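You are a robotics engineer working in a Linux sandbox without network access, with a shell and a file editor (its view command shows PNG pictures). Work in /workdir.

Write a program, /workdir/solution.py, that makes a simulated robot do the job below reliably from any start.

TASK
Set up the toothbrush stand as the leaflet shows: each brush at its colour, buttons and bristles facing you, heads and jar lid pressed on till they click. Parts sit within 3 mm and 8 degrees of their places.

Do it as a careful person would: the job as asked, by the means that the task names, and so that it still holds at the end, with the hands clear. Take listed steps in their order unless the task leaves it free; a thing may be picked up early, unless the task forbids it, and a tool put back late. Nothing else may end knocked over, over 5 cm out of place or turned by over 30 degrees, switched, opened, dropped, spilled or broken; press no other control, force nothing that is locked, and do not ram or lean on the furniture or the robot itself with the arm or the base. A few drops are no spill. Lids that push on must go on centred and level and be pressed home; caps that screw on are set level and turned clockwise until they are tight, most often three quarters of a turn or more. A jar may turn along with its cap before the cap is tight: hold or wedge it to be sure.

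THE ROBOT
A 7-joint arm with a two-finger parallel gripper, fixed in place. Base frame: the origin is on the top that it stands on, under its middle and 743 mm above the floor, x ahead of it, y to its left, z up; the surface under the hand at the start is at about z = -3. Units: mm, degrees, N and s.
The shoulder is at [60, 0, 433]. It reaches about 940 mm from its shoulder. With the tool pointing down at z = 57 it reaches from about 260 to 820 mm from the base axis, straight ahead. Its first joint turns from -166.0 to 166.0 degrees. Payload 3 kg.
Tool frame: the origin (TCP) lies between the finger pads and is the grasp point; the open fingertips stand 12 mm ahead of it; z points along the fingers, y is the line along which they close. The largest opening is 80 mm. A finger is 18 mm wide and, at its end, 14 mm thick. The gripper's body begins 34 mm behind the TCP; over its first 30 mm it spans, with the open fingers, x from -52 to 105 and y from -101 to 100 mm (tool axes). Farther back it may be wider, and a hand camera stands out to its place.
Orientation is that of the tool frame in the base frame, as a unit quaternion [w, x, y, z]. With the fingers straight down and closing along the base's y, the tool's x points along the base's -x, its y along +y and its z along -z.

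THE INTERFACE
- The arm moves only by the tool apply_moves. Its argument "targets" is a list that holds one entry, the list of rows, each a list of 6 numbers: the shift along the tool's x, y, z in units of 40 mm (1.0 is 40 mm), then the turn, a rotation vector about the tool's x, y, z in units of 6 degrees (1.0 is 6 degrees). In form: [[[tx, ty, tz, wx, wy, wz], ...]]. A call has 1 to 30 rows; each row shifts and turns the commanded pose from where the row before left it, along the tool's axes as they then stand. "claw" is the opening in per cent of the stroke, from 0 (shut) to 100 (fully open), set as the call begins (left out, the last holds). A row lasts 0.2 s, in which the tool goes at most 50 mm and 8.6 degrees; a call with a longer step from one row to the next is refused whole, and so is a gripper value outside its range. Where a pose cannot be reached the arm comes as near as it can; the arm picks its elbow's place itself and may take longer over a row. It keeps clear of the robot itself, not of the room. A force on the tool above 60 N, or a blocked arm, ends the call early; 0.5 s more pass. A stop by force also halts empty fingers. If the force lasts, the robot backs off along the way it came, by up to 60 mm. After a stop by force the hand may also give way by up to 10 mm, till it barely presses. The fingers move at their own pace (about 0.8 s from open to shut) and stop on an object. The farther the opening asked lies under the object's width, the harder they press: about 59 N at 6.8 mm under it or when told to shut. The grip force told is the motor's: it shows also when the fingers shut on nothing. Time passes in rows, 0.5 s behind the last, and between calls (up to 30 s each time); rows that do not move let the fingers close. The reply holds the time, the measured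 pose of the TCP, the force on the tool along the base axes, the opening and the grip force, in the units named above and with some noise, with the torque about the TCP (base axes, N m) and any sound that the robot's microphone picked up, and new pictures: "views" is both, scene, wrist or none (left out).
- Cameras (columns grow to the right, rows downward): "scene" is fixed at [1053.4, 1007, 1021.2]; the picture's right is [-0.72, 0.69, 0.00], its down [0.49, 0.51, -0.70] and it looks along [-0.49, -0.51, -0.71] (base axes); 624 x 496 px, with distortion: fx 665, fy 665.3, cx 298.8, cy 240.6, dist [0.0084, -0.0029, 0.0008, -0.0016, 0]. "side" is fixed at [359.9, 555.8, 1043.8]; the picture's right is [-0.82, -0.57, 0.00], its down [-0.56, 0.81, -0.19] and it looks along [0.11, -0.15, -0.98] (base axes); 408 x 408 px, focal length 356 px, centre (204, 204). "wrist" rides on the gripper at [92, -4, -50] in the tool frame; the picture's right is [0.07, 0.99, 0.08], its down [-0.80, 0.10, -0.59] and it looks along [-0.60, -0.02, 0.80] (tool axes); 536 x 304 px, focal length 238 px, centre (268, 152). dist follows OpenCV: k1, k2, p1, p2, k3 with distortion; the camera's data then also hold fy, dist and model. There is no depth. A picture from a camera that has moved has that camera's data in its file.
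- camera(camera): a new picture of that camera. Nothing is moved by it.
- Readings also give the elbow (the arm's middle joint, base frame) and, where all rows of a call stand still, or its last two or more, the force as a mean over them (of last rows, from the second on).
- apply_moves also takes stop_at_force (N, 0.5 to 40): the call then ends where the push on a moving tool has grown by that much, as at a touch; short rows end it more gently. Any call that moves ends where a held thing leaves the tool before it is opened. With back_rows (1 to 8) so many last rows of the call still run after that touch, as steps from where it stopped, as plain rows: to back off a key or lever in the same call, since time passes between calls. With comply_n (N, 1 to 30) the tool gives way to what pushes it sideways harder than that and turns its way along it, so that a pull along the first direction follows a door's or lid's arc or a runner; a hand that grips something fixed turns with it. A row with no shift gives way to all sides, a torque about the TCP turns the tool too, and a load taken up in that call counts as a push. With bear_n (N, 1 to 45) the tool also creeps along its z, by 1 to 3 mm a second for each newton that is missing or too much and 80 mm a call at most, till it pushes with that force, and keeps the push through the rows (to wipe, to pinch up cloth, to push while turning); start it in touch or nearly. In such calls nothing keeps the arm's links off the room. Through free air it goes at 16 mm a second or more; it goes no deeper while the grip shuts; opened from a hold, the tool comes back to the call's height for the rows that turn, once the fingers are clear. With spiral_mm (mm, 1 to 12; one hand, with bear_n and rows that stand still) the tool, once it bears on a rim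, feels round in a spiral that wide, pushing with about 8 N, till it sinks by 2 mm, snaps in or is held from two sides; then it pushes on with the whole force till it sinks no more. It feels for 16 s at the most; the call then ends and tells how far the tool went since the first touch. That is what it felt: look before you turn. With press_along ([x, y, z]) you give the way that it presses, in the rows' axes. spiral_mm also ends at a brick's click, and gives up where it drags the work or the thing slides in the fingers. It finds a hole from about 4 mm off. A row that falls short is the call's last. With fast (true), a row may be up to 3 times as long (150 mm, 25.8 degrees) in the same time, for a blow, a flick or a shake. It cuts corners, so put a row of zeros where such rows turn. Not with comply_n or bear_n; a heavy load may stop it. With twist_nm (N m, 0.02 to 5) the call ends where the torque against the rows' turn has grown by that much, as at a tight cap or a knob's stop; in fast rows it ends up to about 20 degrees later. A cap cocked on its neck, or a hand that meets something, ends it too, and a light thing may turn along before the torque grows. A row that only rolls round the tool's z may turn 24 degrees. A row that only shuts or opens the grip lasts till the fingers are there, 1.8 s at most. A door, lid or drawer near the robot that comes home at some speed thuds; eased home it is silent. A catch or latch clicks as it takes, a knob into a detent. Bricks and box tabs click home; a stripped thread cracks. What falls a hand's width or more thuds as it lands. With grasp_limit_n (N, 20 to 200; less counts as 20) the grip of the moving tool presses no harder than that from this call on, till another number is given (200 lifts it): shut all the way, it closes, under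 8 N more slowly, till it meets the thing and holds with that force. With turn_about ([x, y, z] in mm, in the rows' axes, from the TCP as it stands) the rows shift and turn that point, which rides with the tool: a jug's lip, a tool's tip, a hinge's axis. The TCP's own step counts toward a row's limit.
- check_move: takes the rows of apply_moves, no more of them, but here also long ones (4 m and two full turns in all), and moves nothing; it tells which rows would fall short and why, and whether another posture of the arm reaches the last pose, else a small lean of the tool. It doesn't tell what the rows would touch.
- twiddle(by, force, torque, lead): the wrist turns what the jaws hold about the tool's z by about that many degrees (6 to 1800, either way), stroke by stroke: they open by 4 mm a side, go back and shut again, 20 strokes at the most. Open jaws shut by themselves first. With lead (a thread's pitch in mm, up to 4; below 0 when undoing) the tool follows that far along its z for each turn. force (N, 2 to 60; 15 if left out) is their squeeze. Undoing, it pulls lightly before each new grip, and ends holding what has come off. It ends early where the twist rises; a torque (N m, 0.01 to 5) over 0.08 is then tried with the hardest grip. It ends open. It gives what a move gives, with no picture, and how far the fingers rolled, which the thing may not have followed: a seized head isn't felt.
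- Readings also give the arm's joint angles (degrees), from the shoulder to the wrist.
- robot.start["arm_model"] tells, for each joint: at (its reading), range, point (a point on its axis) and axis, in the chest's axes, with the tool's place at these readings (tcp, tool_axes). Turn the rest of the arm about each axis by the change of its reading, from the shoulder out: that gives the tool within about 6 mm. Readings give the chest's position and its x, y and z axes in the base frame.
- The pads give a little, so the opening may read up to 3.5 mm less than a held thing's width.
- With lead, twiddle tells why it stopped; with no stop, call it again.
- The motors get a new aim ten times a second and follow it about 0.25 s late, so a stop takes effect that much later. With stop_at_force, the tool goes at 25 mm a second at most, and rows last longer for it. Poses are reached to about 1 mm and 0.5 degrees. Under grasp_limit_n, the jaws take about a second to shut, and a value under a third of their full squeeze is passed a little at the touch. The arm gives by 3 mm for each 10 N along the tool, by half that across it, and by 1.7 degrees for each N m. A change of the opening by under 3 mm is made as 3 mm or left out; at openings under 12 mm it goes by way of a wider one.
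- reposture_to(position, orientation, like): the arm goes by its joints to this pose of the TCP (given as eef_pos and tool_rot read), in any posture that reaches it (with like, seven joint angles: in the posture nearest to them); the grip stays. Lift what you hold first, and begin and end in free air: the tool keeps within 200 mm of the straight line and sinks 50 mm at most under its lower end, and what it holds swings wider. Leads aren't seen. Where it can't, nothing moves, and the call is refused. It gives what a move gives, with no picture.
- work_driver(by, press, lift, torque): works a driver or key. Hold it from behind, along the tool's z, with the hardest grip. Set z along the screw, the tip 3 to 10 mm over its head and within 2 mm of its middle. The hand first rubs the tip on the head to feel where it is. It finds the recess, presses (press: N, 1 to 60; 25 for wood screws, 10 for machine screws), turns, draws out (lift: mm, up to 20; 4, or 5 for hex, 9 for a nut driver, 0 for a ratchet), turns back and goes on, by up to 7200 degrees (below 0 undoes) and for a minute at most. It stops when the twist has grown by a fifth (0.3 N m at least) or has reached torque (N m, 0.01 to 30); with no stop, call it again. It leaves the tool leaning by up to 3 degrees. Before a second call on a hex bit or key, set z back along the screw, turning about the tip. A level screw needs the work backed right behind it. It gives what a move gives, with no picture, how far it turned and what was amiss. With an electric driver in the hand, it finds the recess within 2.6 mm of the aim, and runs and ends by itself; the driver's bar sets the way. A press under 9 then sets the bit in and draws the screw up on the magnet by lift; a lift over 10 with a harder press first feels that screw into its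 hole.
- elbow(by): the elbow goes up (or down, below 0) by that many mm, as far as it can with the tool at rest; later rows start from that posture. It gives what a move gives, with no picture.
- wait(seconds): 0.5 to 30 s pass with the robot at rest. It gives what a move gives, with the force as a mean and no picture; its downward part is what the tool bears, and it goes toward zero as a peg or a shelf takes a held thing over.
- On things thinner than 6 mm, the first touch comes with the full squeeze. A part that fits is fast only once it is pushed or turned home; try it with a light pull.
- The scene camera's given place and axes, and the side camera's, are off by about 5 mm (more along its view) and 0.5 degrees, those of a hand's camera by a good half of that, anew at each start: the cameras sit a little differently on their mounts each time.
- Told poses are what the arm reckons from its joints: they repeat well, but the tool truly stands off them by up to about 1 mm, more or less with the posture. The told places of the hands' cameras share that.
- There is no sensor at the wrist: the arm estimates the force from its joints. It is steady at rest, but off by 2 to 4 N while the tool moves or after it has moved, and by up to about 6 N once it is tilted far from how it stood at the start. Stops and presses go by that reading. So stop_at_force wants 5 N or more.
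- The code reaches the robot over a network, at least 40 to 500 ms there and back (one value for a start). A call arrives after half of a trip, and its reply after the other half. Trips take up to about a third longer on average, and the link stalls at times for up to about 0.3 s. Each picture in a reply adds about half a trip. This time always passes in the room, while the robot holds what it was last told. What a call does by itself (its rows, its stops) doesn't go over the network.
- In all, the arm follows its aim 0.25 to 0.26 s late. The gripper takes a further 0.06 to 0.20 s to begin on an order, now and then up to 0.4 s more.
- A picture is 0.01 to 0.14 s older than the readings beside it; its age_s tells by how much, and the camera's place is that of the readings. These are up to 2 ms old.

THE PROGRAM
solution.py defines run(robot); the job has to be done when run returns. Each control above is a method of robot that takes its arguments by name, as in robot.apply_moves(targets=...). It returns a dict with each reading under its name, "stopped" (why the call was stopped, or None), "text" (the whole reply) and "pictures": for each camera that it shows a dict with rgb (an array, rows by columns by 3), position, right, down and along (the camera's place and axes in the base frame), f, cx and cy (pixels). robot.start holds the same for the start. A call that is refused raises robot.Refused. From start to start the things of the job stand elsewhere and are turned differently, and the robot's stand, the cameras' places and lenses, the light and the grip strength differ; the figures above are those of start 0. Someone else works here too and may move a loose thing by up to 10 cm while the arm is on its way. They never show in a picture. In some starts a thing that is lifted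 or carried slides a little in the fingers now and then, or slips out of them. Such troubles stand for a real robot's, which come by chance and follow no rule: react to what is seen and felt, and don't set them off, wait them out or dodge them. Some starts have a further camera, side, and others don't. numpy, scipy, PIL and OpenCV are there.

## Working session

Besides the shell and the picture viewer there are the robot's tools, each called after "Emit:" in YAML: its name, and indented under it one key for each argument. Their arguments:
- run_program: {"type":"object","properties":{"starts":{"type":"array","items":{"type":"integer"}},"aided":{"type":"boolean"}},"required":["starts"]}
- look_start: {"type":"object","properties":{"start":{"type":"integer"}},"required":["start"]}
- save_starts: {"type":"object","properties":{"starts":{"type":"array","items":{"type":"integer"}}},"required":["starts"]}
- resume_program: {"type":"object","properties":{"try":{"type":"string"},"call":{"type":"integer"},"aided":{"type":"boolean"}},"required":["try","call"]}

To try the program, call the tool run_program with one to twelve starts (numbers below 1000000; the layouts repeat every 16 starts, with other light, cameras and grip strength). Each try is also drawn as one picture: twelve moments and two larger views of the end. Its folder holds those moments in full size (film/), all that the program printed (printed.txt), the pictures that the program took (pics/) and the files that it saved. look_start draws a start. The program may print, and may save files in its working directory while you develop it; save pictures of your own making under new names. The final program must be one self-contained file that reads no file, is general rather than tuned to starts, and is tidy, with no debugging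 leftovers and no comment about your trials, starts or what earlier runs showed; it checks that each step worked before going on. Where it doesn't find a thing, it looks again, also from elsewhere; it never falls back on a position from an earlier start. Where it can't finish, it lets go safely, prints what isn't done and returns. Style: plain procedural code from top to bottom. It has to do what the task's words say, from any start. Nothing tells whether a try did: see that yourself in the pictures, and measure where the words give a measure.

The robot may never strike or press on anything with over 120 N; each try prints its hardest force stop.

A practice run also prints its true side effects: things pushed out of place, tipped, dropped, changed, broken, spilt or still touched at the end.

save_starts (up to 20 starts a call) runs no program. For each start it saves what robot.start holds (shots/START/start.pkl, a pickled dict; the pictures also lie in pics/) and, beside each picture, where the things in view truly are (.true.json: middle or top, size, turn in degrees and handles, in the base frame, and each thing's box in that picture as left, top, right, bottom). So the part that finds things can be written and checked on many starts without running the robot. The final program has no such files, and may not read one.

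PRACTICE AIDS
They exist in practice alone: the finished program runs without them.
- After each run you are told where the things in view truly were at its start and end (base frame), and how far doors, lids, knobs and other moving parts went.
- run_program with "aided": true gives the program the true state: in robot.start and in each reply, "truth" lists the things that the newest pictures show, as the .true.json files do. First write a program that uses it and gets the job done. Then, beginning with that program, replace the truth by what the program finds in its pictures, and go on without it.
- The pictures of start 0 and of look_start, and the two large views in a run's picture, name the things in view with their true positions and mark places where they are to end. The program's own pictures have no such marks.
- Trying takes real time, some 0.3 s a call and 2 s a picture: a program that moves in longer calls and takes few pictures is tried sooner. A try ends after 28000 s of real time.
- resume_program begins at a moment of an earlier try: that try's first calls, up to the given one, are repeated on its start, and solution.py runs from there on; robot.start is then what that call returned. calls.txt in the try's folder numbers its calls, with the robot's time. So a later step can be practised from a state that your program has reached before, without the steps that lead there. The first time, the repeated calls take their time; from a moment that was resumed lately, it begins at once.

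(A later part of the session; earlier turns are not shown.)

```bash
cd /workdir && ls && wc -l src/* && cat src/10_shapes.py
```

```text
__pycache__
dev
lg.sh
mk.sh
pics
runs
shots
solution.py
src
start0
tr.py
v
  275 src/10_shapes.py
  227 src/20_arm.py
  246 src/30_vision.py
  251 src/35_find.py
  280 src/40_survey.py
  279 src/50_handling.py
   96 src/60_main.py
 1654 total
"""Sets up the family toothbrush stand in the leaflet's order.

The hand camera surveys the table and is calibrated from those pictures. Every part is found
by its colour, measured by fitting its outline, gripped in a way that clears its neighbours,
measured again in the fingers, set down by feel and checked in a last picture.
Units are mm, degrees and N. A pose is a 4 x 4 matrix.
"""
from itertools import combinations, product

import cv2
import numpy as np
from scipy.ndimage import maximum_filter
from scipy.optimize import least_squares, linear_sum_assignment
from scipy.spatial import KDTree
from scipy.spatial.transform import Rotation

STRAIGHTEST_ELBOW = 42.0    # the arm is not stretched beyond this angle of its middle joint
ARM_RADIUS = 85.0           # round the forearm and the wrist
FOUND, SURE = 0.45, 0.68    # the trust from which a part counts as found, and from which the search ends
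TABLE_REACH = 560.0         # parts are looked for this far round the stand
MAP_REACH, MAP_CELL = 1200.0, 4.0    # of the maps, which look down on the room round the robot
LEAST_PLAY = 8.0            # the fingers open at least this much wider than a part
TRAVEL_ROOM = 25.0          # kept free round the hand and its load on the way
STANDING_TILT = 20.0        # a part that leans more than this counts as fallen
ANY_SIDE, FOUR_SIDES = tuple(range(0, 360, 10)), (0, 90, 180, 270)
MOST_MOVES, MOST_TROUBLES = 50, 14    # so many grips and setbacks before giving up


class Trouble(Exception):
    """A step did not work."""


# ---------------------------------------------------------------- poses

def frame(position=(0, 0, 0), yaw=0.0, pitch=0.0, roll=0.0):
    pose = np.eye(4)
    pose[:3, :3] = Rotation.from_euler("ZYX", [yaw, pitch, roll], degrees=True).as_matrix()
    pose[:3, 3] = position
    return pose


def tool_frame(position, side, lean=0.0):
    """Fingers down, the camera towards the bearing `side`; a positive lean raises the camera."""
    return frame(position, side, -lean, 180)


def carry(pose, points):
    return np.asarray(points, float) @ pose[:3, :3].T + pose[:3, 3]


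def carry_all(poses, points):
    return points @ poses[:, :3, :3].transpose(0, 2, 1) + poses[:, None, :3, 3]


def inverse(pose):
    return np.linalg.inv(pose)


def shifted(pose, by):
    moved = pose.copy()
    moved[:3, 3] += by
    return moved


def raised(pose, by):
    return shifted(pose, (0, 0, by))


def turn_of(pose):
    return Rotation.from_matrix(pose[:3, :3]).as_rotvec(degrees=True)


def small_move(step):
    """The pose of a shift and a rotation vector."""
    pose = np.eye(4)
    pose[:3, :3] = Rotation.from_rotvec(step[3:6], degrees=True).as_matrix()
    pose[:3, 3] = step[:3]
    return pose


def unit(vectors):
    return vectors / (np.linalg.norm(vectors, axis=-1, keepdims=True) + 1e-12)


def wrap(angle):
    return (angle + 180) % 360 - 180


def bearing(vector):
    return np.degrees(np.arctan2(vector[..., 1], vector[..., 0]))


def yaw_of(pose):
    return bearing(pose[:3, 0])


def tilt_of(pose):
    return np.degrees(np.arccos(np.clip(pose[2, 2], -1, 1)))


# ---------------------------------------------------------------- shapes

def solid(levels, x=0.0, y=0.0, hole=False, rims=(0, -1), paint="own"):
    """A stack of rounded rectangles, each (z, corner radius[, half core x, half core y]).

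    `rims` are the levels that show as edges. A hole is cut from the solids listed before it.
    """
    levels = np.array([list(level) + [0] * (4 - len(level)) for level in levels], float)
    return {"levels": levels, "at": np.array([x, y], float), "hole": hole, "rims": rims, "paint": paint}


def block(z0, z1, half_x, half_y, corner=0.2, **more):
    section = (corner, half_x - corner, half_y - corner)
    return solid([(z0, *section), (z1, *section)], **more)


def rod(z0, z1, radius, **more):
    return solid([(z0, radius), (z1, radius)], **more)


# The parts at their nominal size, each standing on its origin with its front towards -y.
BRUSH_COLOURS = ("red", "yellow", "green", "blue")
PLATE_TOP, RING_TOP, PIN_TOP, PIN_X, PIN_Y, RING_Y = 16.3, 26.7, 38.0, 112.0, 35.7, -31.7
RINGS = {"cup": (-91.9, 26.0), "tube": (-24.0, 15.5), "timer": (30.8, 13.5), "jar": (91.8, 22.2)}
RAIL_TOP, HOLES_X, HOLE_Y, TAG_Y = 15.1, (-87.0, -29.0, 29.0, 87.0), 2.9, -17.9
HANDLE_TOP, SHAFT_TOP, JAR_TOP, LID_PLUG = 120.6, 137.4, 40.1, 5.4
BOARD_TOP, COLLAR_TOP, COLLAR_RADIUS = 9.8, 21.0, 18.0
SHAPES = {
    "stand": [block(0, PLATE_TOP, 134.6, 69.8, 15.7)]
    + [ring for x, radius in RINGS.values() for ring in (
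        rod(PLATE_TOP, RING_TOP, radius + 2.4, x=x, y=RING_Y),
        rod(PLATE_TOP, RING_TOP, radius, x=x, y=RING_Y, hole=True))]
    + [rod(PLATE_TOP, PIN_TOP, 3.8, x=x, y=PIN_Y, paint=None) for x in (-PIN_X, PIN_X)],
    "rail": [block(0, RAIL_TOP, 122.5, 24.1, 8.1)]
    + [rod(0, RAIL_TOP, 4.4, x=x, hole=True, rims=(-1,), paint=None) for x in (-PIN_X, PIN_X)]
    + [rod(0, RAIL_TOP, 13.75, x=x, y=HOLE_Y, hole=True, rims=(-1,), paint=None) for x in HOLES_X]
    + [block(RAIL_TOP - 1, RAIL_TOP + 0.2, 13.5, 4.3, x=x, y=TAG_Y, rims=(-1,), paint=None) for x in HOLES_X],
    "handle": [solid([(0, 13.0), (40, 12.9), (80, 12.9), (95, 12.7), (110, 11.5), (HANDLE_TOP, 8.7)]),
               rod(HANDLE_TOP, SHAFT_TOP, 2.1, rims=(-1,), paint=None)],
    "head": [solid([(0, 6.2), (12, 6.3), (25, 5.7), (40, 3.5), (52, 2.8)], rims=(0,)),
             block(51, 72.8, 5.0, 2.25, 1.5, rims=(-1,)),
             block(54, 71.2, 4.15, 4.2, 1.0, y=-6.45, paint="white")],
    "cup": [solid([(0, 24.4), (72.1, 27.85)]),
            solid([(4, 21.4), (72.1, 24.9)], hole=True, rims=(-1,), paint="inside")],
    "tube": [rod(0, 18.7, 14.5, paint=None),
             solid([(18.7, 14.4, 0), (60, 9.3, 7.8), (101, 1.35, 19.8)], rims=(-1,)),
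             block(101, 107.5, 21.3, 1.1, rims=(-1,), paint="white")],
    "timer": [rod(0, 10.2, 12.45), rod(10.2, 59.3, 11.85, rims=(), paint=None), rod(59.3, 68.8, 12.45)],
    "jar": [rod(0, JAR_TOP, 21.2), rod(4, JAR_TOP, 17.6, hole=True, rims=(-1,), paint=None)],
    "lid": [rod(0, LID_PLUG, 17.5, rims=(), paint=None),
            solid([(LID_PLUG, 21.15), (13.5, 21.15), (15.1, 19.8)], rims=(0, 1, 2))],
}
BUTTON = [block(43.5, 87, 4.5, 0.6, y=-12.9)]
LEAFLET_WIDTH, LEAFLET_HEIGHT = 420.0, 270.0
FINGERTIP_EDGES = (((9, 44.3, 9.9), (0, 0, 1)), ((9, 48.9, 4.5), (0, 1, 0)))    # tool frame: point, outward
ROBOT_MOUNT = [block(0, 102, 192, 203, x=-40), rod(100, 900, 48, x=-150, y=150), rod(100, 480, 95, x=50)]


def resized(shape, factor):
    return [dict(s, levels=s["levels"] * factor, at=s["at"] * factor) for s in shape]


def finger_shapes(gap):
    """The fingers in the tool frame."""
    return [piece for side in (-1, 1) for piece in (
        block(-10, 12, 9, 7, y=side * (gap / 2 + 7)),
        block(-22, -10, 10, 9, y=side * (gap / 2 + 11)),
        block(-36, -22, 11, 12, y=side * (gap / 2 + 15)))]


def hand_shape(camera):
    """The gripper's body, the box on its back, the wrist, and the camera on its strut."""
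    x, y, z = camera
    return [solid([(-165, 20, 14, 82), (-100, 20, 12, 83), (-34, 8, 13, 93)]),
            block(-98, -42, 16, 22, x=-36), rod(-300, -125, 50),
            block(z - 32, z + 14, 22, 20, 4, x=x + 5, y=y / 2), block(-115, z - 8, 35, 9, x=55)]


def section_at(piece, z):
    levels = piece["levels"]
    return [np.interp(z, levels[:, 0], levels[:, k]) for k in (1, 2, 3)]


def distance_to(shape, points):
    """Signed distance of points, given in the shape's own frame."""
    z = points[..., 2]
    nearest = np.full(z.shape, 1e3)
    for piece in shape:
        radius, half_x, half_y = section_at(piece, z)
        a = np.abs(points[..., 0] - piece["at"][0]) - half_x
        b = np.abs(points[..., 1] - piece["at"][1]) - half_y
        beside = np.hypot(np.maximum(a, 0), np.maximum(b, 0)) + np.minimum(np.maximum(a, b), 0) - radius
        below = piece["levels"][0, 0] - z
        if piece["hole"]:
            nearest = np.maximum(nearest, -np.maximum(beside, below))
        else:
            beyond = np.maximum(below, z - piece["levels"][-1, 0])
            outside = np.hypot(np.maximum(beside, 0), np.maximum(beyond, 0))
            nearest = np.minimum(nearest, outside + np.minimum(np.maximum(beside, beyond), 0))
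    return nearest


def loop_of(piece, z, spacing):
    """Points round one section of a solid, and their outward directions."""
    radius, half_x, half_y = section_at(piece, z)
    count = 4 * int(np.ceil(radius * np.pi / 2 / spacing))
    angle = (np.arange(count) + 0.5) * 2 * np.pi / count
    outward = [np.column_stack([np.cos(angle), np.sin(angle)])]
    core = [np.sign(outward[0]) * (half_x, half_y)]
    for normal in np.array([(0, 1), (0, -1), (1, 0), (-1, 0)]):
        count = int(round(2 * (half_x if normal[1] else half_y) / spacing))
        along = (2 * np.arange(count) + 1.0) / max(count, 1) - 1
        core.append((normal + np.outer(along, normal[::-1])) * (half_x, half_y))
        outward.append(np.tile(normal, (count, 1)))
    outward = np.vstack(outward)
    points = np.vstack(core) + radius * outward + piece["at"]
    return np.insert(points, 2, z, axis=1), np.insert(outward, 2, 0, axis=1)


def surface_of(shape, spacing):
    """Points all over a shape, with their normals and paints."""
    points, normals, paints = [], [], []
    for piece in shape:
        z0, z1 = piece["levels"][[0, -1], 0]
        for z in np.linspace(z0, z1, int((z1 - z0) / spacing) + 2):
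            loop, outward = loop_of(piece, z, spacing)
            points.append(loop)
            normals.append(-outward if piece["hole"] else outward)
        for z, up in () if piece["hole"] else ((z0, -1), (z1, 1)):
            radius, *core = section_at(piece, z)
            x, y = (np.linspace(-radius - half, radius + half, int(2 * (radius + half) / spacing) + 3)[1:-1]
                    for half in core)
            face = np.stack(np.meshgrid(x + piece["at"][0], y + piece["at"][1], z), -1).reshape(-1, 3)
            points.append(face[distance_to([piece], face) < 0.01])
            normals.append(np.tile((0, 0, up), (len(points[-1]), 1)))
        paints += [piece["paint"]] * (sum(map(len, points)) - len(paints))
    points, normals = np.vstack(points), np.vstack(normals)
    bare = (np.abs(distance_to(shape, points - 0.02 * normals)) < 0.1) \
        & (distance_to(shape, points + 0.1 * normals) > 0) & (distance_to(shape, points - 0.5 * normals) < 0.3)
    return points[bare], normals[bare], np.array(paints, object)[bare]


def outline_of(shape, eye, spacing):
    """Points on a shape's rims and on its contour as seen from `eye`, with the edges' directions."""
    points, directions = [], []
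    for piece in shape:
        for rim in piece["rims"]:
            loop, outward = loop_of(piece, piece["levels"][rim, 0], spacing)
            points.append(loop)
            directions.append(np.cross((0, 0, 1), outward))
        z0, z1 = piece["levels"][[0, -1], 0]
        z = np.arange(z0 + spacing / 2, z1 - spacing / 4, spacing)
        radius, half_x, half_y = section_at(piece, z)
        grows = (np.array(section_at(piece, z + 0.1)) - (radius, half_x, half_y)) / 0.1
        for side in (1, -1):
            corner = np.zeros((len(z), 2))
            for _ in range(2):
                to_eye = eye[:2] - piece["at"] - corner
                cosine = (radius + grows[0] * (eye[2] - z)) / np.linalg.norm(to_eye, axis=1)
                angle = np.radians(bearing(to_eye)) + side * np.arccos(np.clip(cosine, -1, 1))
                outward = np.column_stack([np.cos(angle), np.sin(angle)])
                corner = np.sign(outward) * np.column_stack([half_x, half_y])
            real = np.abs(cosine) < 1
            points.append(np.column_stack([piece["at"] + corner + radius[:, None] * outward, z])[real])
            slope = np.sign(outward) * grows[1:].T + grows[0][:, None] * outward
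            directions.append(np.insert(slope, 2, 1, axis=1)[real])
    return np.vstack(points), np.vstack(directions)


def new_thing(name, shape, pose=None, kind=None, colour=None, spacing=3.5):
    """Anything in the room. Its pose is None while it is not known."""
    cloud = surface_of(shape, spacing)[0]
    low, high = cloud.min(axis=0), cloud.max(axis=0)
    return {"name": name, "kind": kind, "colour": colour, "shape": shape, "pose": pose, "cloud": cloud,
            "low": low, "high": high, "middle": np.array([0, 0, high[2] / 2]) if kind else (low + high) / 2}
```

```bash
cd /workdir && cat src/20_arm.py
```

```text
# ---------------------------------------------------------------- reach and clearance

def arm_chain(job, angles):
    """For rows of joint angles: the tool's poses, and each joint's point and axis."""
    model = job["robot"].start["arm_model"]
    turn = np.tile(np.eye(3), (len(angles), 1, 1))
    shift = np.tile(np.array(job["robot"].start["chest position"], float), (len(angles), 1))
    points, axes = [], []
    for joint, (point, axis) in enumerate(zip(np.array(model["point"]), unit(np.array(model["axis"])))):
        points.append(turn @ point + shift)
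        axes.append(turn @ axis)
        change = np.outer(angles[:, joint] - model["at"][joint], axis)
        turn = turn @ Rotation.from_rotvec(change, degrees=True).as_matrix()
        shift = points[-1] - turn @ point
    tools = np.tile(np.eye(4), (len(angles), 1, 1))
    tools[:, :3, :3] = turn @ job["first_tool"][:3, :3]
    tools[:, :3, 3] = turn @ np.array(model["tcp"]) + shift
    return tools, np.stack(points, 1), np.stack(axes, 1)


def swing_and_side(tool):
    """A tool's orientation as its swing away from straight down, and the camera's bearing before it."""
    axis = np.cross((0, 0, -1), tool[:3, 2])
    swing = unit(axis) * np.arctan2(np.linalg.norm(axis), -tool[2, 2])
    return swing, bearing(Rotation.from_rotvec(-swing).apply(tool[:3, 0]))


def postures(job, tools):
    """Elbow-up joint angles for tool poses, and the degrees left to the nearest joint's end (-99: out of reach)."""
    tools = np.array(tools)
    low, high = np.array(job["robot"].start["arm_model"]["range"]).T
    angles = np.tile([0.0, 20, 0, 120, 0, 40, 0], (len(tools), 1))
    angles[:, 0] = bearing(tools[:, :3, 3] - 210 * tools[:, :3, 2] - job["shoulder"])
    middle = (low[6] + high[6]) / 2
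    angles[:, 6] = middle + wrap(angles[:, 0] + 180 - [swing_and_side(t)[1] for t in tools] - middle)
    for step in range(24):
        now, points, axes = arm_chain(job, angles)
        turn = Rotation.from_matrix(tools[:, :3, :3] @ now[:, :3, :3].transpose(0, 2, 1)).as_rotvec()
        miss = np.hstack([(tools[:, :3, 3] - now[:, :3, 3]) / 300, turn])
        effect = np.concatenate([np.cross(axes, now[:, None, :3, 3] - points) / 300, axes], 2)
        relax = -np.radians(angles) * (0, 0, 0.5, 0, 0.25, 0, 0) * (step < 18)
        wanted = miss - np.einsum("nj,njk->nk", relax, effect)
        gram = effect.transpose(0, 2, 1) @ effect + 0.002 * np.eye(6)
        change = np.degrees(relax + (effect @ np.linalg.solve(gram, wanted[..., None]))[..., 0])
        angles += change / np.maximum(1, np.abs(change).max(axis=1, keepdims=True) / 20)
        angles[:, 3] = np.maximum(angles[:, 3], STRAIGHTEST_ELBOW - 5)
    low[3] = STRAIGHTEST_ELBOW
    spare = np.minimum(angles - low, high - angles)
    spare[:, 6] = 7 + spare[:, 6] / 2    # at the last joint's end the arm helps out a little with its elbow
    return angles, np.where(np.linalg.norm(miss, axis=1) < 0.004, spare.min(axis=1), -99)


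def obstacles(job, without=()):
    """Points on everything that stands in the room."""
    skipped = [thing["name"] for thing in without] + [job["held"]["name"] if job["held"] else None]
    return np.vstack([carry(thing["pose"], thing["cloud"]) for name, thing in job["things"].items()
                      if thing["pose"] is not None and name not in skipped])


def room_round(shape, pose, cloud, enough=TRAVEL_ROOM):
    """The distance between a shape and the nearest point of a cloud, told up to `enough`."""
    local = (cloud - pose[:3, 3]) @ pose[:3, :3]
    least = enough
    for piece in shape:
        if not piece["hole"]:
            levels = piece["levels"]
            near = local[(local[:, 2] < levels[-1, 0] + least) & (local[:, 2] > levels[0, 0] - least)]
            half = (levels[:, 1:2] + levels[:, 2:]).max(axis=0) + max(least, 0)
            near = near[(np.abs(near[:, 0] - piece["at"][0]) < half[0]) & (np.abs(near[:, 1] - piece["at"][1]) < half[1])]
            least = distance_to([piece], near).min(initial=least)
    return least


def cells(points):
    """The rows and columns of points in the maps."""
    index = np.clip((points[..., :2] + MAP_REACH) / MAP_CELL + 0.5, 0, 2 * MAP_REACH / MAP_CELL).astype(int)
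    return index[..., 1], index[..., 0]


def disc(radius):
    return cv2.getStructuringElement(cv2.MORPH_ELLIPSE, (2 * round(radius / MAP_CELL) + 1,) * 2)


def above_floor(job, points):
    return points[..., 2] - job["floor"][cells(points)]


def arm_room(job, angles, cloud):
    """The free room round the forearm and the wrist, for rows of joint angles."""
    points = arm_chain(job, angles)[1]
    spine = points[:, None, 3] + np.linspace(0, 1, 7)[:, None] * (points[:, None, 4] - points[:, None, 3])
    distance = KDTree(cloud).query(spine, distance_upper_bound=150)[0]
    return np.minimum(distance, above_floor(job, spine)).min(axis=1) - ARM_RADIUS


# ---------------------------------------------------------------- moving

def note(job, reply):
    """Keeps the newest readings."""
    w, x, y, z = reply["tool_rot"]
    job["tool"] = frame(reply["eef_pos"])
    job["tool"][:3, :3] = Rotation.from_quat([x, y, z, w]).as_matrix()
    job["reply"] = reply
    job["gap"] = reply["finger_gap"]
    job["clicks"] += any(sound in reply["text"].partition("heard")[2] for sound in ("click", "snap"))
    if job["held"]:
        job["held"]["pose"] = job["tool"] @ job["grip"]
    return reply


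def send(job, rows, **options):
    reply = note(job, job["robot"].apply_moves(targets=[np.array(rows, float).tolist()], **options))
    if job["held"] and (job["gap"] < job["least_gap"] or reply["grip_force"] < 0.6):
        part, job["held"] = job["held"], None
        part["pose"], part["last_place"] = None, np.r_[job["tool"][:2, 3], job["table"] + 20]
        raise Trouble(f"the {part['name']} slipped out of the fingers")
    return reply


def stand_still(job, rows=1, **options):
    return send(job, np.zeros((rows, 6)), **options)


def follow(job, path, **options):
    """Moves the tool through poses, a row for each. Tells whether it went all the way."""
    steps = inverse(np.array([job["tool"], *path[:-1]])) @ path
    rows = [np.r_[step[:3, 3] / 40, turn_of(step) / 6] for step in steps]
    for first in range(0, len(rows), 30):
        if send(job, rows[first:first + 30], **options)["stopped"]:
            return False
    return True


def between(start, end, twist, places, shares):
    """Tool poses at some places, each turned by its share of the way from one pose to another."""
    (swing0, side), (swing1, _) = swing_and_side(start), swing_and_side(end)
    level = Rotation.from_euler("ZX", [(side + share * twist, 180) for share in shares], degrees=True)
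    poses = np.tile(np.eye(4), (len(shares), 1, 1))
    poses[:, :3, :3] = (Rotation.from_rotvec(swing0 + np.outer(shares, swing1 - swing0)) * level).as_matrix()
    poses[:, :3, 3] = places
    return poses


def rows_to_turn(start, end, twist):
    return (abs(twist) + np.degrees(np.linalg.norm(swing_and_side(end)[0] - swing_and_side(start)[0]))) / 8.3


def go_straight(job, goal, step=45.0, **options):
    """A straight move that begins and ends gently, in rows of at most `step`. Tells whether it went all the way."""
    start = job["tool"]
    shift, twist = (goal - start)[:3, 3], wrap(swing_and_side(goal)[1] - swing_and_side(start)[1])
    count = int(np.ceil(max(np.linalg.norm(shift) / step, rows_to_turn(start, goal, twist), 0.1)))
    shares = np.minimum((np.arange(count + 1) + 0.5) / count, 1)
    return follow(job, between(start, goal, twist, start[:3, 3] + np.outer(shares, shift), shares), **options)


def risk_of(job, path):
    """The length of a path, counted more where a load is high, near loose parts or near the table's edge."""
    lengths = np.linalg.norm(np.diff(path[:, :3, 3], axis=0, prepend=job["tool"][None, :3, 3]), axis=1) + 3
    if not job["held"]:
        return lengths.sum()
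    load = carry_all(path @ job["grip"], job["held"]["middle"][None])[:, 0]
    risk = 1 + (load[:, 2] - job["table"]) / 50 + 6 * np.maximum(1 - job["inland"][cells(load)] / 120, 0)
    for part in job["parts"]:
        if not part["placed"] and part is not job["held"] and part["pose"] is not None:
            risk += part["high"][2] / 40 * np.exp(-((load - part["pose"][:3, 3])[:, :2] ** 2).sum(axis=1) / 70 ** 2)
    return lengths @ risk


def low_path(job, goal, twist, body, skylines, bows, timing):
    """A path along a curve, just high enough for the `body` points, and slow near its ends."""
    start = job["tool"]
    t = (1 - np.cos(np.linspace(0, np.pi, 70))) / 2
    places = start[:3, 3] + np.column_stack([t, 3 * t * (1 - t) ** 2, 3 * t ** 2 * (1 - t)]) @ [(goal - start)[:3, 3], *bows]
    shares = np.interp(t, timing, (0, 1))
    points = carry_all(between(start, goal, twist, places, shares).astype(np.float32), body)
    swept = np.r_[0, np.linalg.norm(np.diff(points[:, ::40, :2], axis=0), axis=2).max(axis=1).cumsum()]
    zone = np.digitize(np.minimum(swept, swept[-1] - swept), (30, 90))
    lift = (skylines[(zone[:, None], *cells(points))] - points[..., 2]).max(axis=1) + TRAVEL_ROOM
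    places[:, 2] += (lift - np.maximum(np.abs(swept[:, None] - swept) - 20, 0)).max(axis=1, initial=0)
    places, shares = np.vstack([start[:3, 3], places, goal[:3, 3]]), np.r_[0, shares, 1]
    rows = np.linalg.norm(np.diff(places, axis=0), axis=1) / np.r_[20, np.take((12, 25, 40), zone[1:]), 20]
    rows = np.r_[0, np.maximum(rows, np.diff(shares) * rows_to_turn(start, goal, twist) + 1e-6).cumsum()]
    even = np.linspace(0, rows[-1], int(rows[-1]) + 2)[1:]
    places = np.column_stack([np.interp(even, rows, column) for column in places.T])
    return between(start, goal, twist, places, np.interp(even, rows, shares))


def route(job, goal, gap):
    """A low, clear path to a pose that turns the way that the wrist allows."""
    start, cloud, dice = job["tool"], obstacles(job), np.random.default_rng(0)
    outward = [bearing(t[:3, 3] - 210 * t[:3, 2] - job["shoulder"]) for t in (start, goal)]
    roughly = wrap(outward[1] - outward[0]) - (postures(job, [goal])[0][0, 6] - job["reply"]["joint angles"][6])
    twist = roughly + wrap(swing_and_side(goal)[1] - swing_and_side(start)[1] - roughly)
    skyline = job["floor"].copy()
    np.maximum.at(skyline, cells(cloud), cloud[:, 2])
    skylines = np.array([cv2.dilate(skyline, disc(room)) for room in (5, 12, TRAVEL_ROOM)])
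    body = [job["hand"]["cloud"]] + [surface_of(finger_shapes(opening), 9)[0] for opening in {job["gap"], gap}]
    body = np.vstack(body + [carry(job["grip"], job["held"]["cloud"][::5])] if job["held"] else body, dtype=np.float32)
    for arch in (0, 60, 120, 200, 300):
        timings = ((0, 1), (0, 0.5), (0.5, 1), (0.25, 0.75)) * (14 if job["held"] else 2)
        bows = dice.normal((0, 0, arch), (100, 100, 0), (len(timings), 2, 3))
        bows[:4, :, :2] = 0
        paths = [low_path(job, goal, twist, body, skylines, *way) for way in zip(bows, timings)]
        for path in sorted(paths, key=lambda path: risk_of(job, path)):
            angles, spare = postures(job, [start, *path])
            room = arm_room(job, angles, cloud)
            if spare.min() > min(0, *spare[[0, -1]] - 2) and room.min() > min(-5, *room[[0, -1]] - 5):
                return path
    raise Trouble("there is no clear way for the arm")


def travel(job, goal, gap=None):
    """Goes to a pose round all that is known, setting the fingers' opening on the way. Tells whether it got there."""
    options = {} if gap is None else {"claw": gap / 0.8}
    if abs(job["reply"]["joint angles"][2]) > 25:
        note(job, job["robot"].elbow(by=100))
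    for _ in range(3):
        follow(job, route(job, goal, gap or job["gap"]), **options)
        if "force" in (job["reply"]["stopped"] or ""):
            raise Trouble("the arm met something on its way")
        miss = inverse(job["tool"]) @ goal
        if np.linalg.norm(miss[:3, 3]) < 4 and np.linalg.norm(turn_of(miss)) < 2.5:
            return True
    return False
```

```bash
cd /workdir && cat src/30_vision.py
```

```text
# ---------------------------------------------------------------- pictures

def new_view(job, picture, on_hand):
    told = np.eye(4)
    told[:3] = np.column_stack([picture[key] for key in ("right", "down", "along", "position")])
    return {"rgb": np.ascontiguousarray(picture["rgb"], np.uint8), "told": told, "on_hand": on_hand,
            "pose": told @ job["camera_error"] if on_hand else told, "tool": job["tool"], "gap": job["gap"],
            "focal": np.array([picture["f"], picture.get("fy", picture["f"])]),
            "centre": np.array([picture["cx"], picture["cy"]]) - 0.5}


def snap(job, camera="wrist"):
    """A picture with the arm at rest."""
    reply = stand_still(job, views=camera)
    return new_view(job, reply["pictures"][camera], camera == "wrist")


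def project(view, points):
    local = (points - view["pose"][:3, 3]) @ view["pose"][:3, :3]
    return local[..., :2] / np.maximum(local[..., 2:], 1e-3) * view["focal"] + view["centre"]


def rays_of(view, pixels):
    """Directions of pixels in the camera's own frame."""
    return unit(np.insert((pixels - view["centre"]) / view["focal"], 2, 1, axis=-1))


def pick_out(image, pixels, smooth=cv2.INTER_LINEAR):
    """An image's values at pixels of any array shape; zero outside it."""
    flat = np.clip(pixels, -9, 9999).reshape(-1, 2).astype(np.float32)
    padded = np.pad(flat, ((0, 1024 - len(flat) % 1024), (0, 0))).reshape(-1, 1024, 2)
    values = cv2.remap(image, padded, None, smooth)
    return values.reshape(-1, *image.shape[2:])[:len(flat)].reshape(pixels.shape[:-1] + image.shape[2:])


def open_pixels(view):
    """1 where the picture shows the room, 0 at its border and where the fingers are."""
    if "open" not in view:
        view["open"] = np.pad(np.ones(np.subtract(view["rgb"].shape[:2], 6), np.float32), 3)
        for piece in finger_shapes(view["gap"]) if view["on_hand"] else ():
            corners = np.vstack([loop_of(piece, z, 50)[0] for z in piece["levels"][:, 0]])
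            hull = cv2.convexHull(project(view, carry(view["tool"], corners)).round().astype(np.int32))
            cv2.fillConvexPoly(view["open"], hull, 0)
            cv2.polylines(view["open"], [hull], True, 0, 7)
    return view["open"]


def view_pose(job, target, side, slant, distance, roll):
    """The tool pose from which the hand camera sees a point clear of the fingers, rolled about the line of sight."""
    sight = job["mount"][:3, :3] @ unit(np.array([0, -0.12, 1]))
    tool = tool_frame((0, 0, 0), side, np.degrees(np.arccos(sight[2])) - slant) @ small_move(np.r_[0, 0, 0, roll * sight])
    return shifted(tool, target - carry(tool, job["mount"][:3, 3] + distance * sight))


def table_grid(middle, reach, z, spacing):
    steps = np.arange(-reach, reach + 0.1, spacing)
    return np.stack(np.meshgrid(middle[0] + steps, middle[1] + steps, z), -1)[:, :, 0]


# ---------------------------------------------------------------- calibrating the hand camera

def matched_features(views):
    """Features that two pictures share: the pictures' numbers and the two directions of sight."""
    sift = cv2.SIFT_create(contrastThreshold=0.015, enable_precise_upscale=True)
    for view in views:
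        if "features" not in view:
            mask = cv2.erode(open_pixels(view), np.ones((15, 15))).astype(np.uint8)
            spots, looks = sift.detectAndCompute(cv2.cvtColor(view["rgb"], cv2.COLOR_RGB2GRAY), mask)
            view["features"] = rays_of(view, np.reshape([spot.pt for spot in spots], (-1, 2))), looks
    pairs, rays = [], []
    for (i, (rays_i, looks_i)), (j, (rays_j, looks_j)) in combinations(enumerate(v["features"] for v in views), 2):
        if min(len(rays_i), len(rays_j)) > 2:
            for best, second in cv2.BFMatcher().knnMatch(looks_i, looks_j, k=2):
                if best.distance < 0.75 * second.distance:
                    pairs.append((i, j))
                    rays.append((rays_i[best.queryIdx], rays_j[best.trainIdx]))
    return np.reshape(pairs, (-1, 2)).astype(int), np.reshape(rays, (-1, 2, 3))


def crossings(cameras, pairs, rays):
    """For pairs of sight lines: the angle by which they miss each other, where they meet, and how steeply."""
    a, b = (np.einsum("nij,nj->ni", cameras[pairs[:, k], :3, :3], rays[:, k]) for k in (0, 1))
    origin = cameras[pairs[:, 0], :3, 3]
    base = cameras[pairs[:, 1], :3, 3] - origin
    normal = np.cross(a, b)
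    miss = (normal * base).sum(1) / np.sqrt((np.cross(a, base) ** 2 + np.cross(b, base) ** 2).sum(1) + 1e-9)
    along = (np.cross(base, b) * normal).sum(1) / ((normal ** 2).sum(1) + 1e-9)
    return miss, origin + along[:, None] * a, np.linalg.norm(normal, axis=1) * np.sign(along)


def fingertip_edges(views, mount):
    """Where the edges of the open fingers' black tips are in the pictures: points, pixels and normals."""
    grey = np.log(np.mean([view["rgb"] for view in views], axis=(0, 3), dtype=np.float32) + 5)
    camera = dict(views[0], pose=mount)
    steps, found = np.arange(-9, 9.01, 0.1), []
    for side, (point, outward) in product((-1, 1), FINGERTIP_EDGES):
        point, outward = np.multiply(point, (1, side, 1)), np.multiply(outward, (1, side, 1))
        edge = project(camera, point + np.outer(np.linspace(-3, 3, 9), np.cross(outward, (1, 0, 0))))
        normal = unit(edge[-1] - edge[0])[::-1] * (1, -1)
        normal *= np.sign(normal @ (project(camera, point + outward) - edge[4]))
        profile = pick_out(grey, edge[:, None] + np.outer(steps, normal), cv2.INTER_CUBIC).mean(axis=0)
        rise = profile[10:] - profile[:-10]
        if rise.max() > 0.12:
            found.append((point, edge[4] + steps[5 + rise.argmax()] * normal, normal))
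    return found


def calibrate(job, views):
    """Finds how the hand camera truly sits and corrects the views. Gives the features' places."""
    pairs, rays = matched_features(views)
    told = np.array([view["told"] for view in views])
    focal = views[0]["focal"][0]
    likely = np.tile([0.4, 0.4, 0.4, 0.06, 0.06, 0.06], (len(views) + 1, 1))
    likely[0] = 3, 3, 4, 0.4, 0.4, 0.4

    def cameras(errors):
        mount, *arm = (small_move(e) for e in errors.reshape(-1, 6) * likely[:len(errors) // 6])
        return told @ mount @ (np.array(arm) if arm else np.eye(4))

    def mount(errors):
        return job["mount"] @ small_move(errors[:6] * likely[0])

    def misfit(errors, used, noise, tips):
        miss = crossings(cameras(errors), pairs[used], rays[used])[0] * focal / noise
        camera = dict(views[0], pose=mount(errors))
        beside = [(project(camera, point) - pixel) @ normal for point, pixel, normal in tips]
        return np.r_[np.sign(miss) * np.sqrt(np.log1p(miss ** 2)), 6 * np.arcsinh(beside), errors]

    errors, tips = np.zeros(6), []
    for limit, noise, size in ((8, 1.5, 6), (3, 0.5, 6), (1.5, 0.3, likely.size)):
        used = np.abs(crossings(cameras(errors), pairs, rays)[0]) * focal < limit
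        errors = np.pad(errors, (0, size - len(errors)))
        errors = least_squares(misfit, errors, args=(used, noise, tips), max_nfev=20).x
        tips = fingertip_edges(views, mount(errors))
    job["camera_error"] = small_move(errors[:6] * likely[0])
    for view, pose in zip(views, cameras(errors)):
        view["pose"] = pose
        view.pop("open", None)
    miss, places, steepness = crossings(cameras(errors), pairs, rays)
    return places[(np.abs(miss) * focal < 0.7) & (steepness > 0.15)]


# ---------------------------------------------------------------- measuring by outlines

def hidden(things, points, eye):
    """Which points lie behind one of the things."""
    behind = np.zeros(len(points), bool)
    for thing in things:
        to_local = inverse(thing["pose"])
        start = carry(to_local, points)
        way = carry(to_local, eye) - start
        length, way = np.linalg.norm(way, axis=1), unit(way) + 1e-9
        walls = np.stack([(thing["low"] - start) / way, (thing["high"] - start) / way])
        enter, leave = np.maximum(walls.min(0).max(1), 0.6), np.minimum(walls.max(0).min(1), length)
        through = np.flatnonzero((enter < leave) & ~behind)
        if len(through):
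            depth = enter[through, None] + np.outer((leave - enter)[through], np.linspace(0, 1, 28) ** 1.5)
            samples = start[through, None] + depth[..., None] * way[through, None]
            behind[through] = distance_to(thing["shape"], samples).min(axis=1) < -0.25
    return behind


def others(job, *things):
    """The things with known places, apart from these."""
    names = [thing["name"] for thing in things]
    return [t for name, t in job["things"].items() if name not in names and t["pose"] is not None]


def nearest_edges(view, pixels, normals, reach):
    """How far along each normal the most likely edge lies, and how clear it is (0 to 1)."""
    steps = np.arange(-reach - 1, reach + 1.01, 0.25)
    across = pixels[:, None] + normals[:, None] * steps[:, None]
    along = (normals[:, ::-1] * (0.8, -0.8))[:, None]
    image = view["rgb"].astype(np.float32)
    profile = sum(pick_out(image, across + k * along, cv2.INTER_CUBIC) for k in (-1, 0, 1)) / 3
    slope = np.linalg.norm(profile[:, 4:] - profile[:, :-4], axis=2)
    before, here, after = slope[:, :-2], slope[:, 1:-1], slope[:, 2:]
    peak = here * ((here > before) & (here >= after))
    offset = steps[3:-3] + 0.125 * (before - after) / np.minimum(before - 2 * here + after, -1e-6) * (peak > 0)
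    best = np.arange(len(pixels)), (np.minimum(peak, 50) * np.exp(-1.4 * (offset / reach) ** 2)).argmax(axis=1)
    return offset[best], np.clip((peak[best] - 5) / 20, 0, 1)


def fit_outline(job, thing, pose, views, slack, axes=None, reaches=(3, 2, 1.5, 1, 1)):
    """Moves a pose till the thing's outline lies on the pictures' edges.

    `slack` is the likely error of the pose along and about `axes`, then of the size in per cent.
    Gives the pose, the share of the outline that met an edge, and the size factor.
    """
    axes = frame(pose[:3, 3]) if axes is None else axes
    slack = np.maximum(np.pad(np.array(slack, float), (0, 7 - len(slack))), 1e-3)
    change, support = np.zeros(7), 0.0

    def moved(by):
        return axes @ small_move(by) @ inverse(axes) @ pose

    def drawn(view, points, by):
        return project(view, carry(moved(by), points * (1 + by[6] / 100)))

    for number, reach in enumerate(reaches):
        if number % 2 == 0:
            outlines = [(view, *visible_outline(job, thing, moved(change), view)) for view in views]
            outlines = [outline for outline in outlines if len(outline[1]) > 5]
            if not outlines:
                return pose, 0.0, 1.0
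        effects, offsets, weights = [], [], []
        for view, points, directions in outlines:
            pixels = drawn(view, points, change)
            normals = unit(drawn(view, points + 0.1 * directions, change) - pixels)[:, ::-1] * (1, -1)
            offset, weight = nearest_edges(view, pixels, normals, reach)
            effects.append(np.column_stack([((drawn(view, points, change + nudge) - pixels) * normals).sum(1) * 100
                                            for nudge in np.eye(7) / 100]))
            offsets.append(offset)
            weights.append(weight)
        effect, offset, weight = np.vstack(effects), np.concatenate(offsets), np.concatenate(weights)
        step = np.zeros(7)
        for _ in range(6):
            trust = weight / (1 + ((offset - effect @ step) / (0.35 * reach)) ** 2)
            step = np.linalg.solve(effect.T @ (effect * trust[:, None]) + np.diag(slack ** -2),
                                   effect.T @ (trust * offset) - change / slack ** 2)
        change += step
        support = np.mean(np.minimum(3 * weight, 1) * (np.abs(offset - effect @ step) < 0.7))
    return moved(change), support, 1 + change[6] / 100


def best_fit(job, thing, pose, views, slack, axes=None):
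    """Fits an outline to near edges and, if that is poor, to farther ones. Gives the pose and its support."""
    fits = []
    for first in ((), (6, 4), (12, 9, 6, 4)):
        fits.append(fit_outline(job, thing, pose, views, slack, axes, first + (3, 2, 1.5, 1, 1))[:2])
        if fits[-1][1] > SURE:
            break
    return max(fits, key=lambda fit: fit[1] + 0.04 * (fit is fits[0]))


def visible_outline(job, thing, pose, view):
    """The part of a thing's outline that a picture can show, in the thing's own frame."""
    eye = view["pose"][:3, 3]
    pixel = np.linalg.norm(carry(pose, thing["middle"]) - eye) / view["focal"][0]
    points, directions = outline_of(thing["shape"], carry(inverse(pose), eye), max(1.0, 2 * pixel))
    placed = carry(pose, points)
    shown = pick_out(open_pixels(view), project(view, placed)) > 0.99
    shown[shown] = ~hidden(others(job, thing) + [dict(thing, pose=pose)], placed[shown], eye)
    return points[shown], directions[shown]
```

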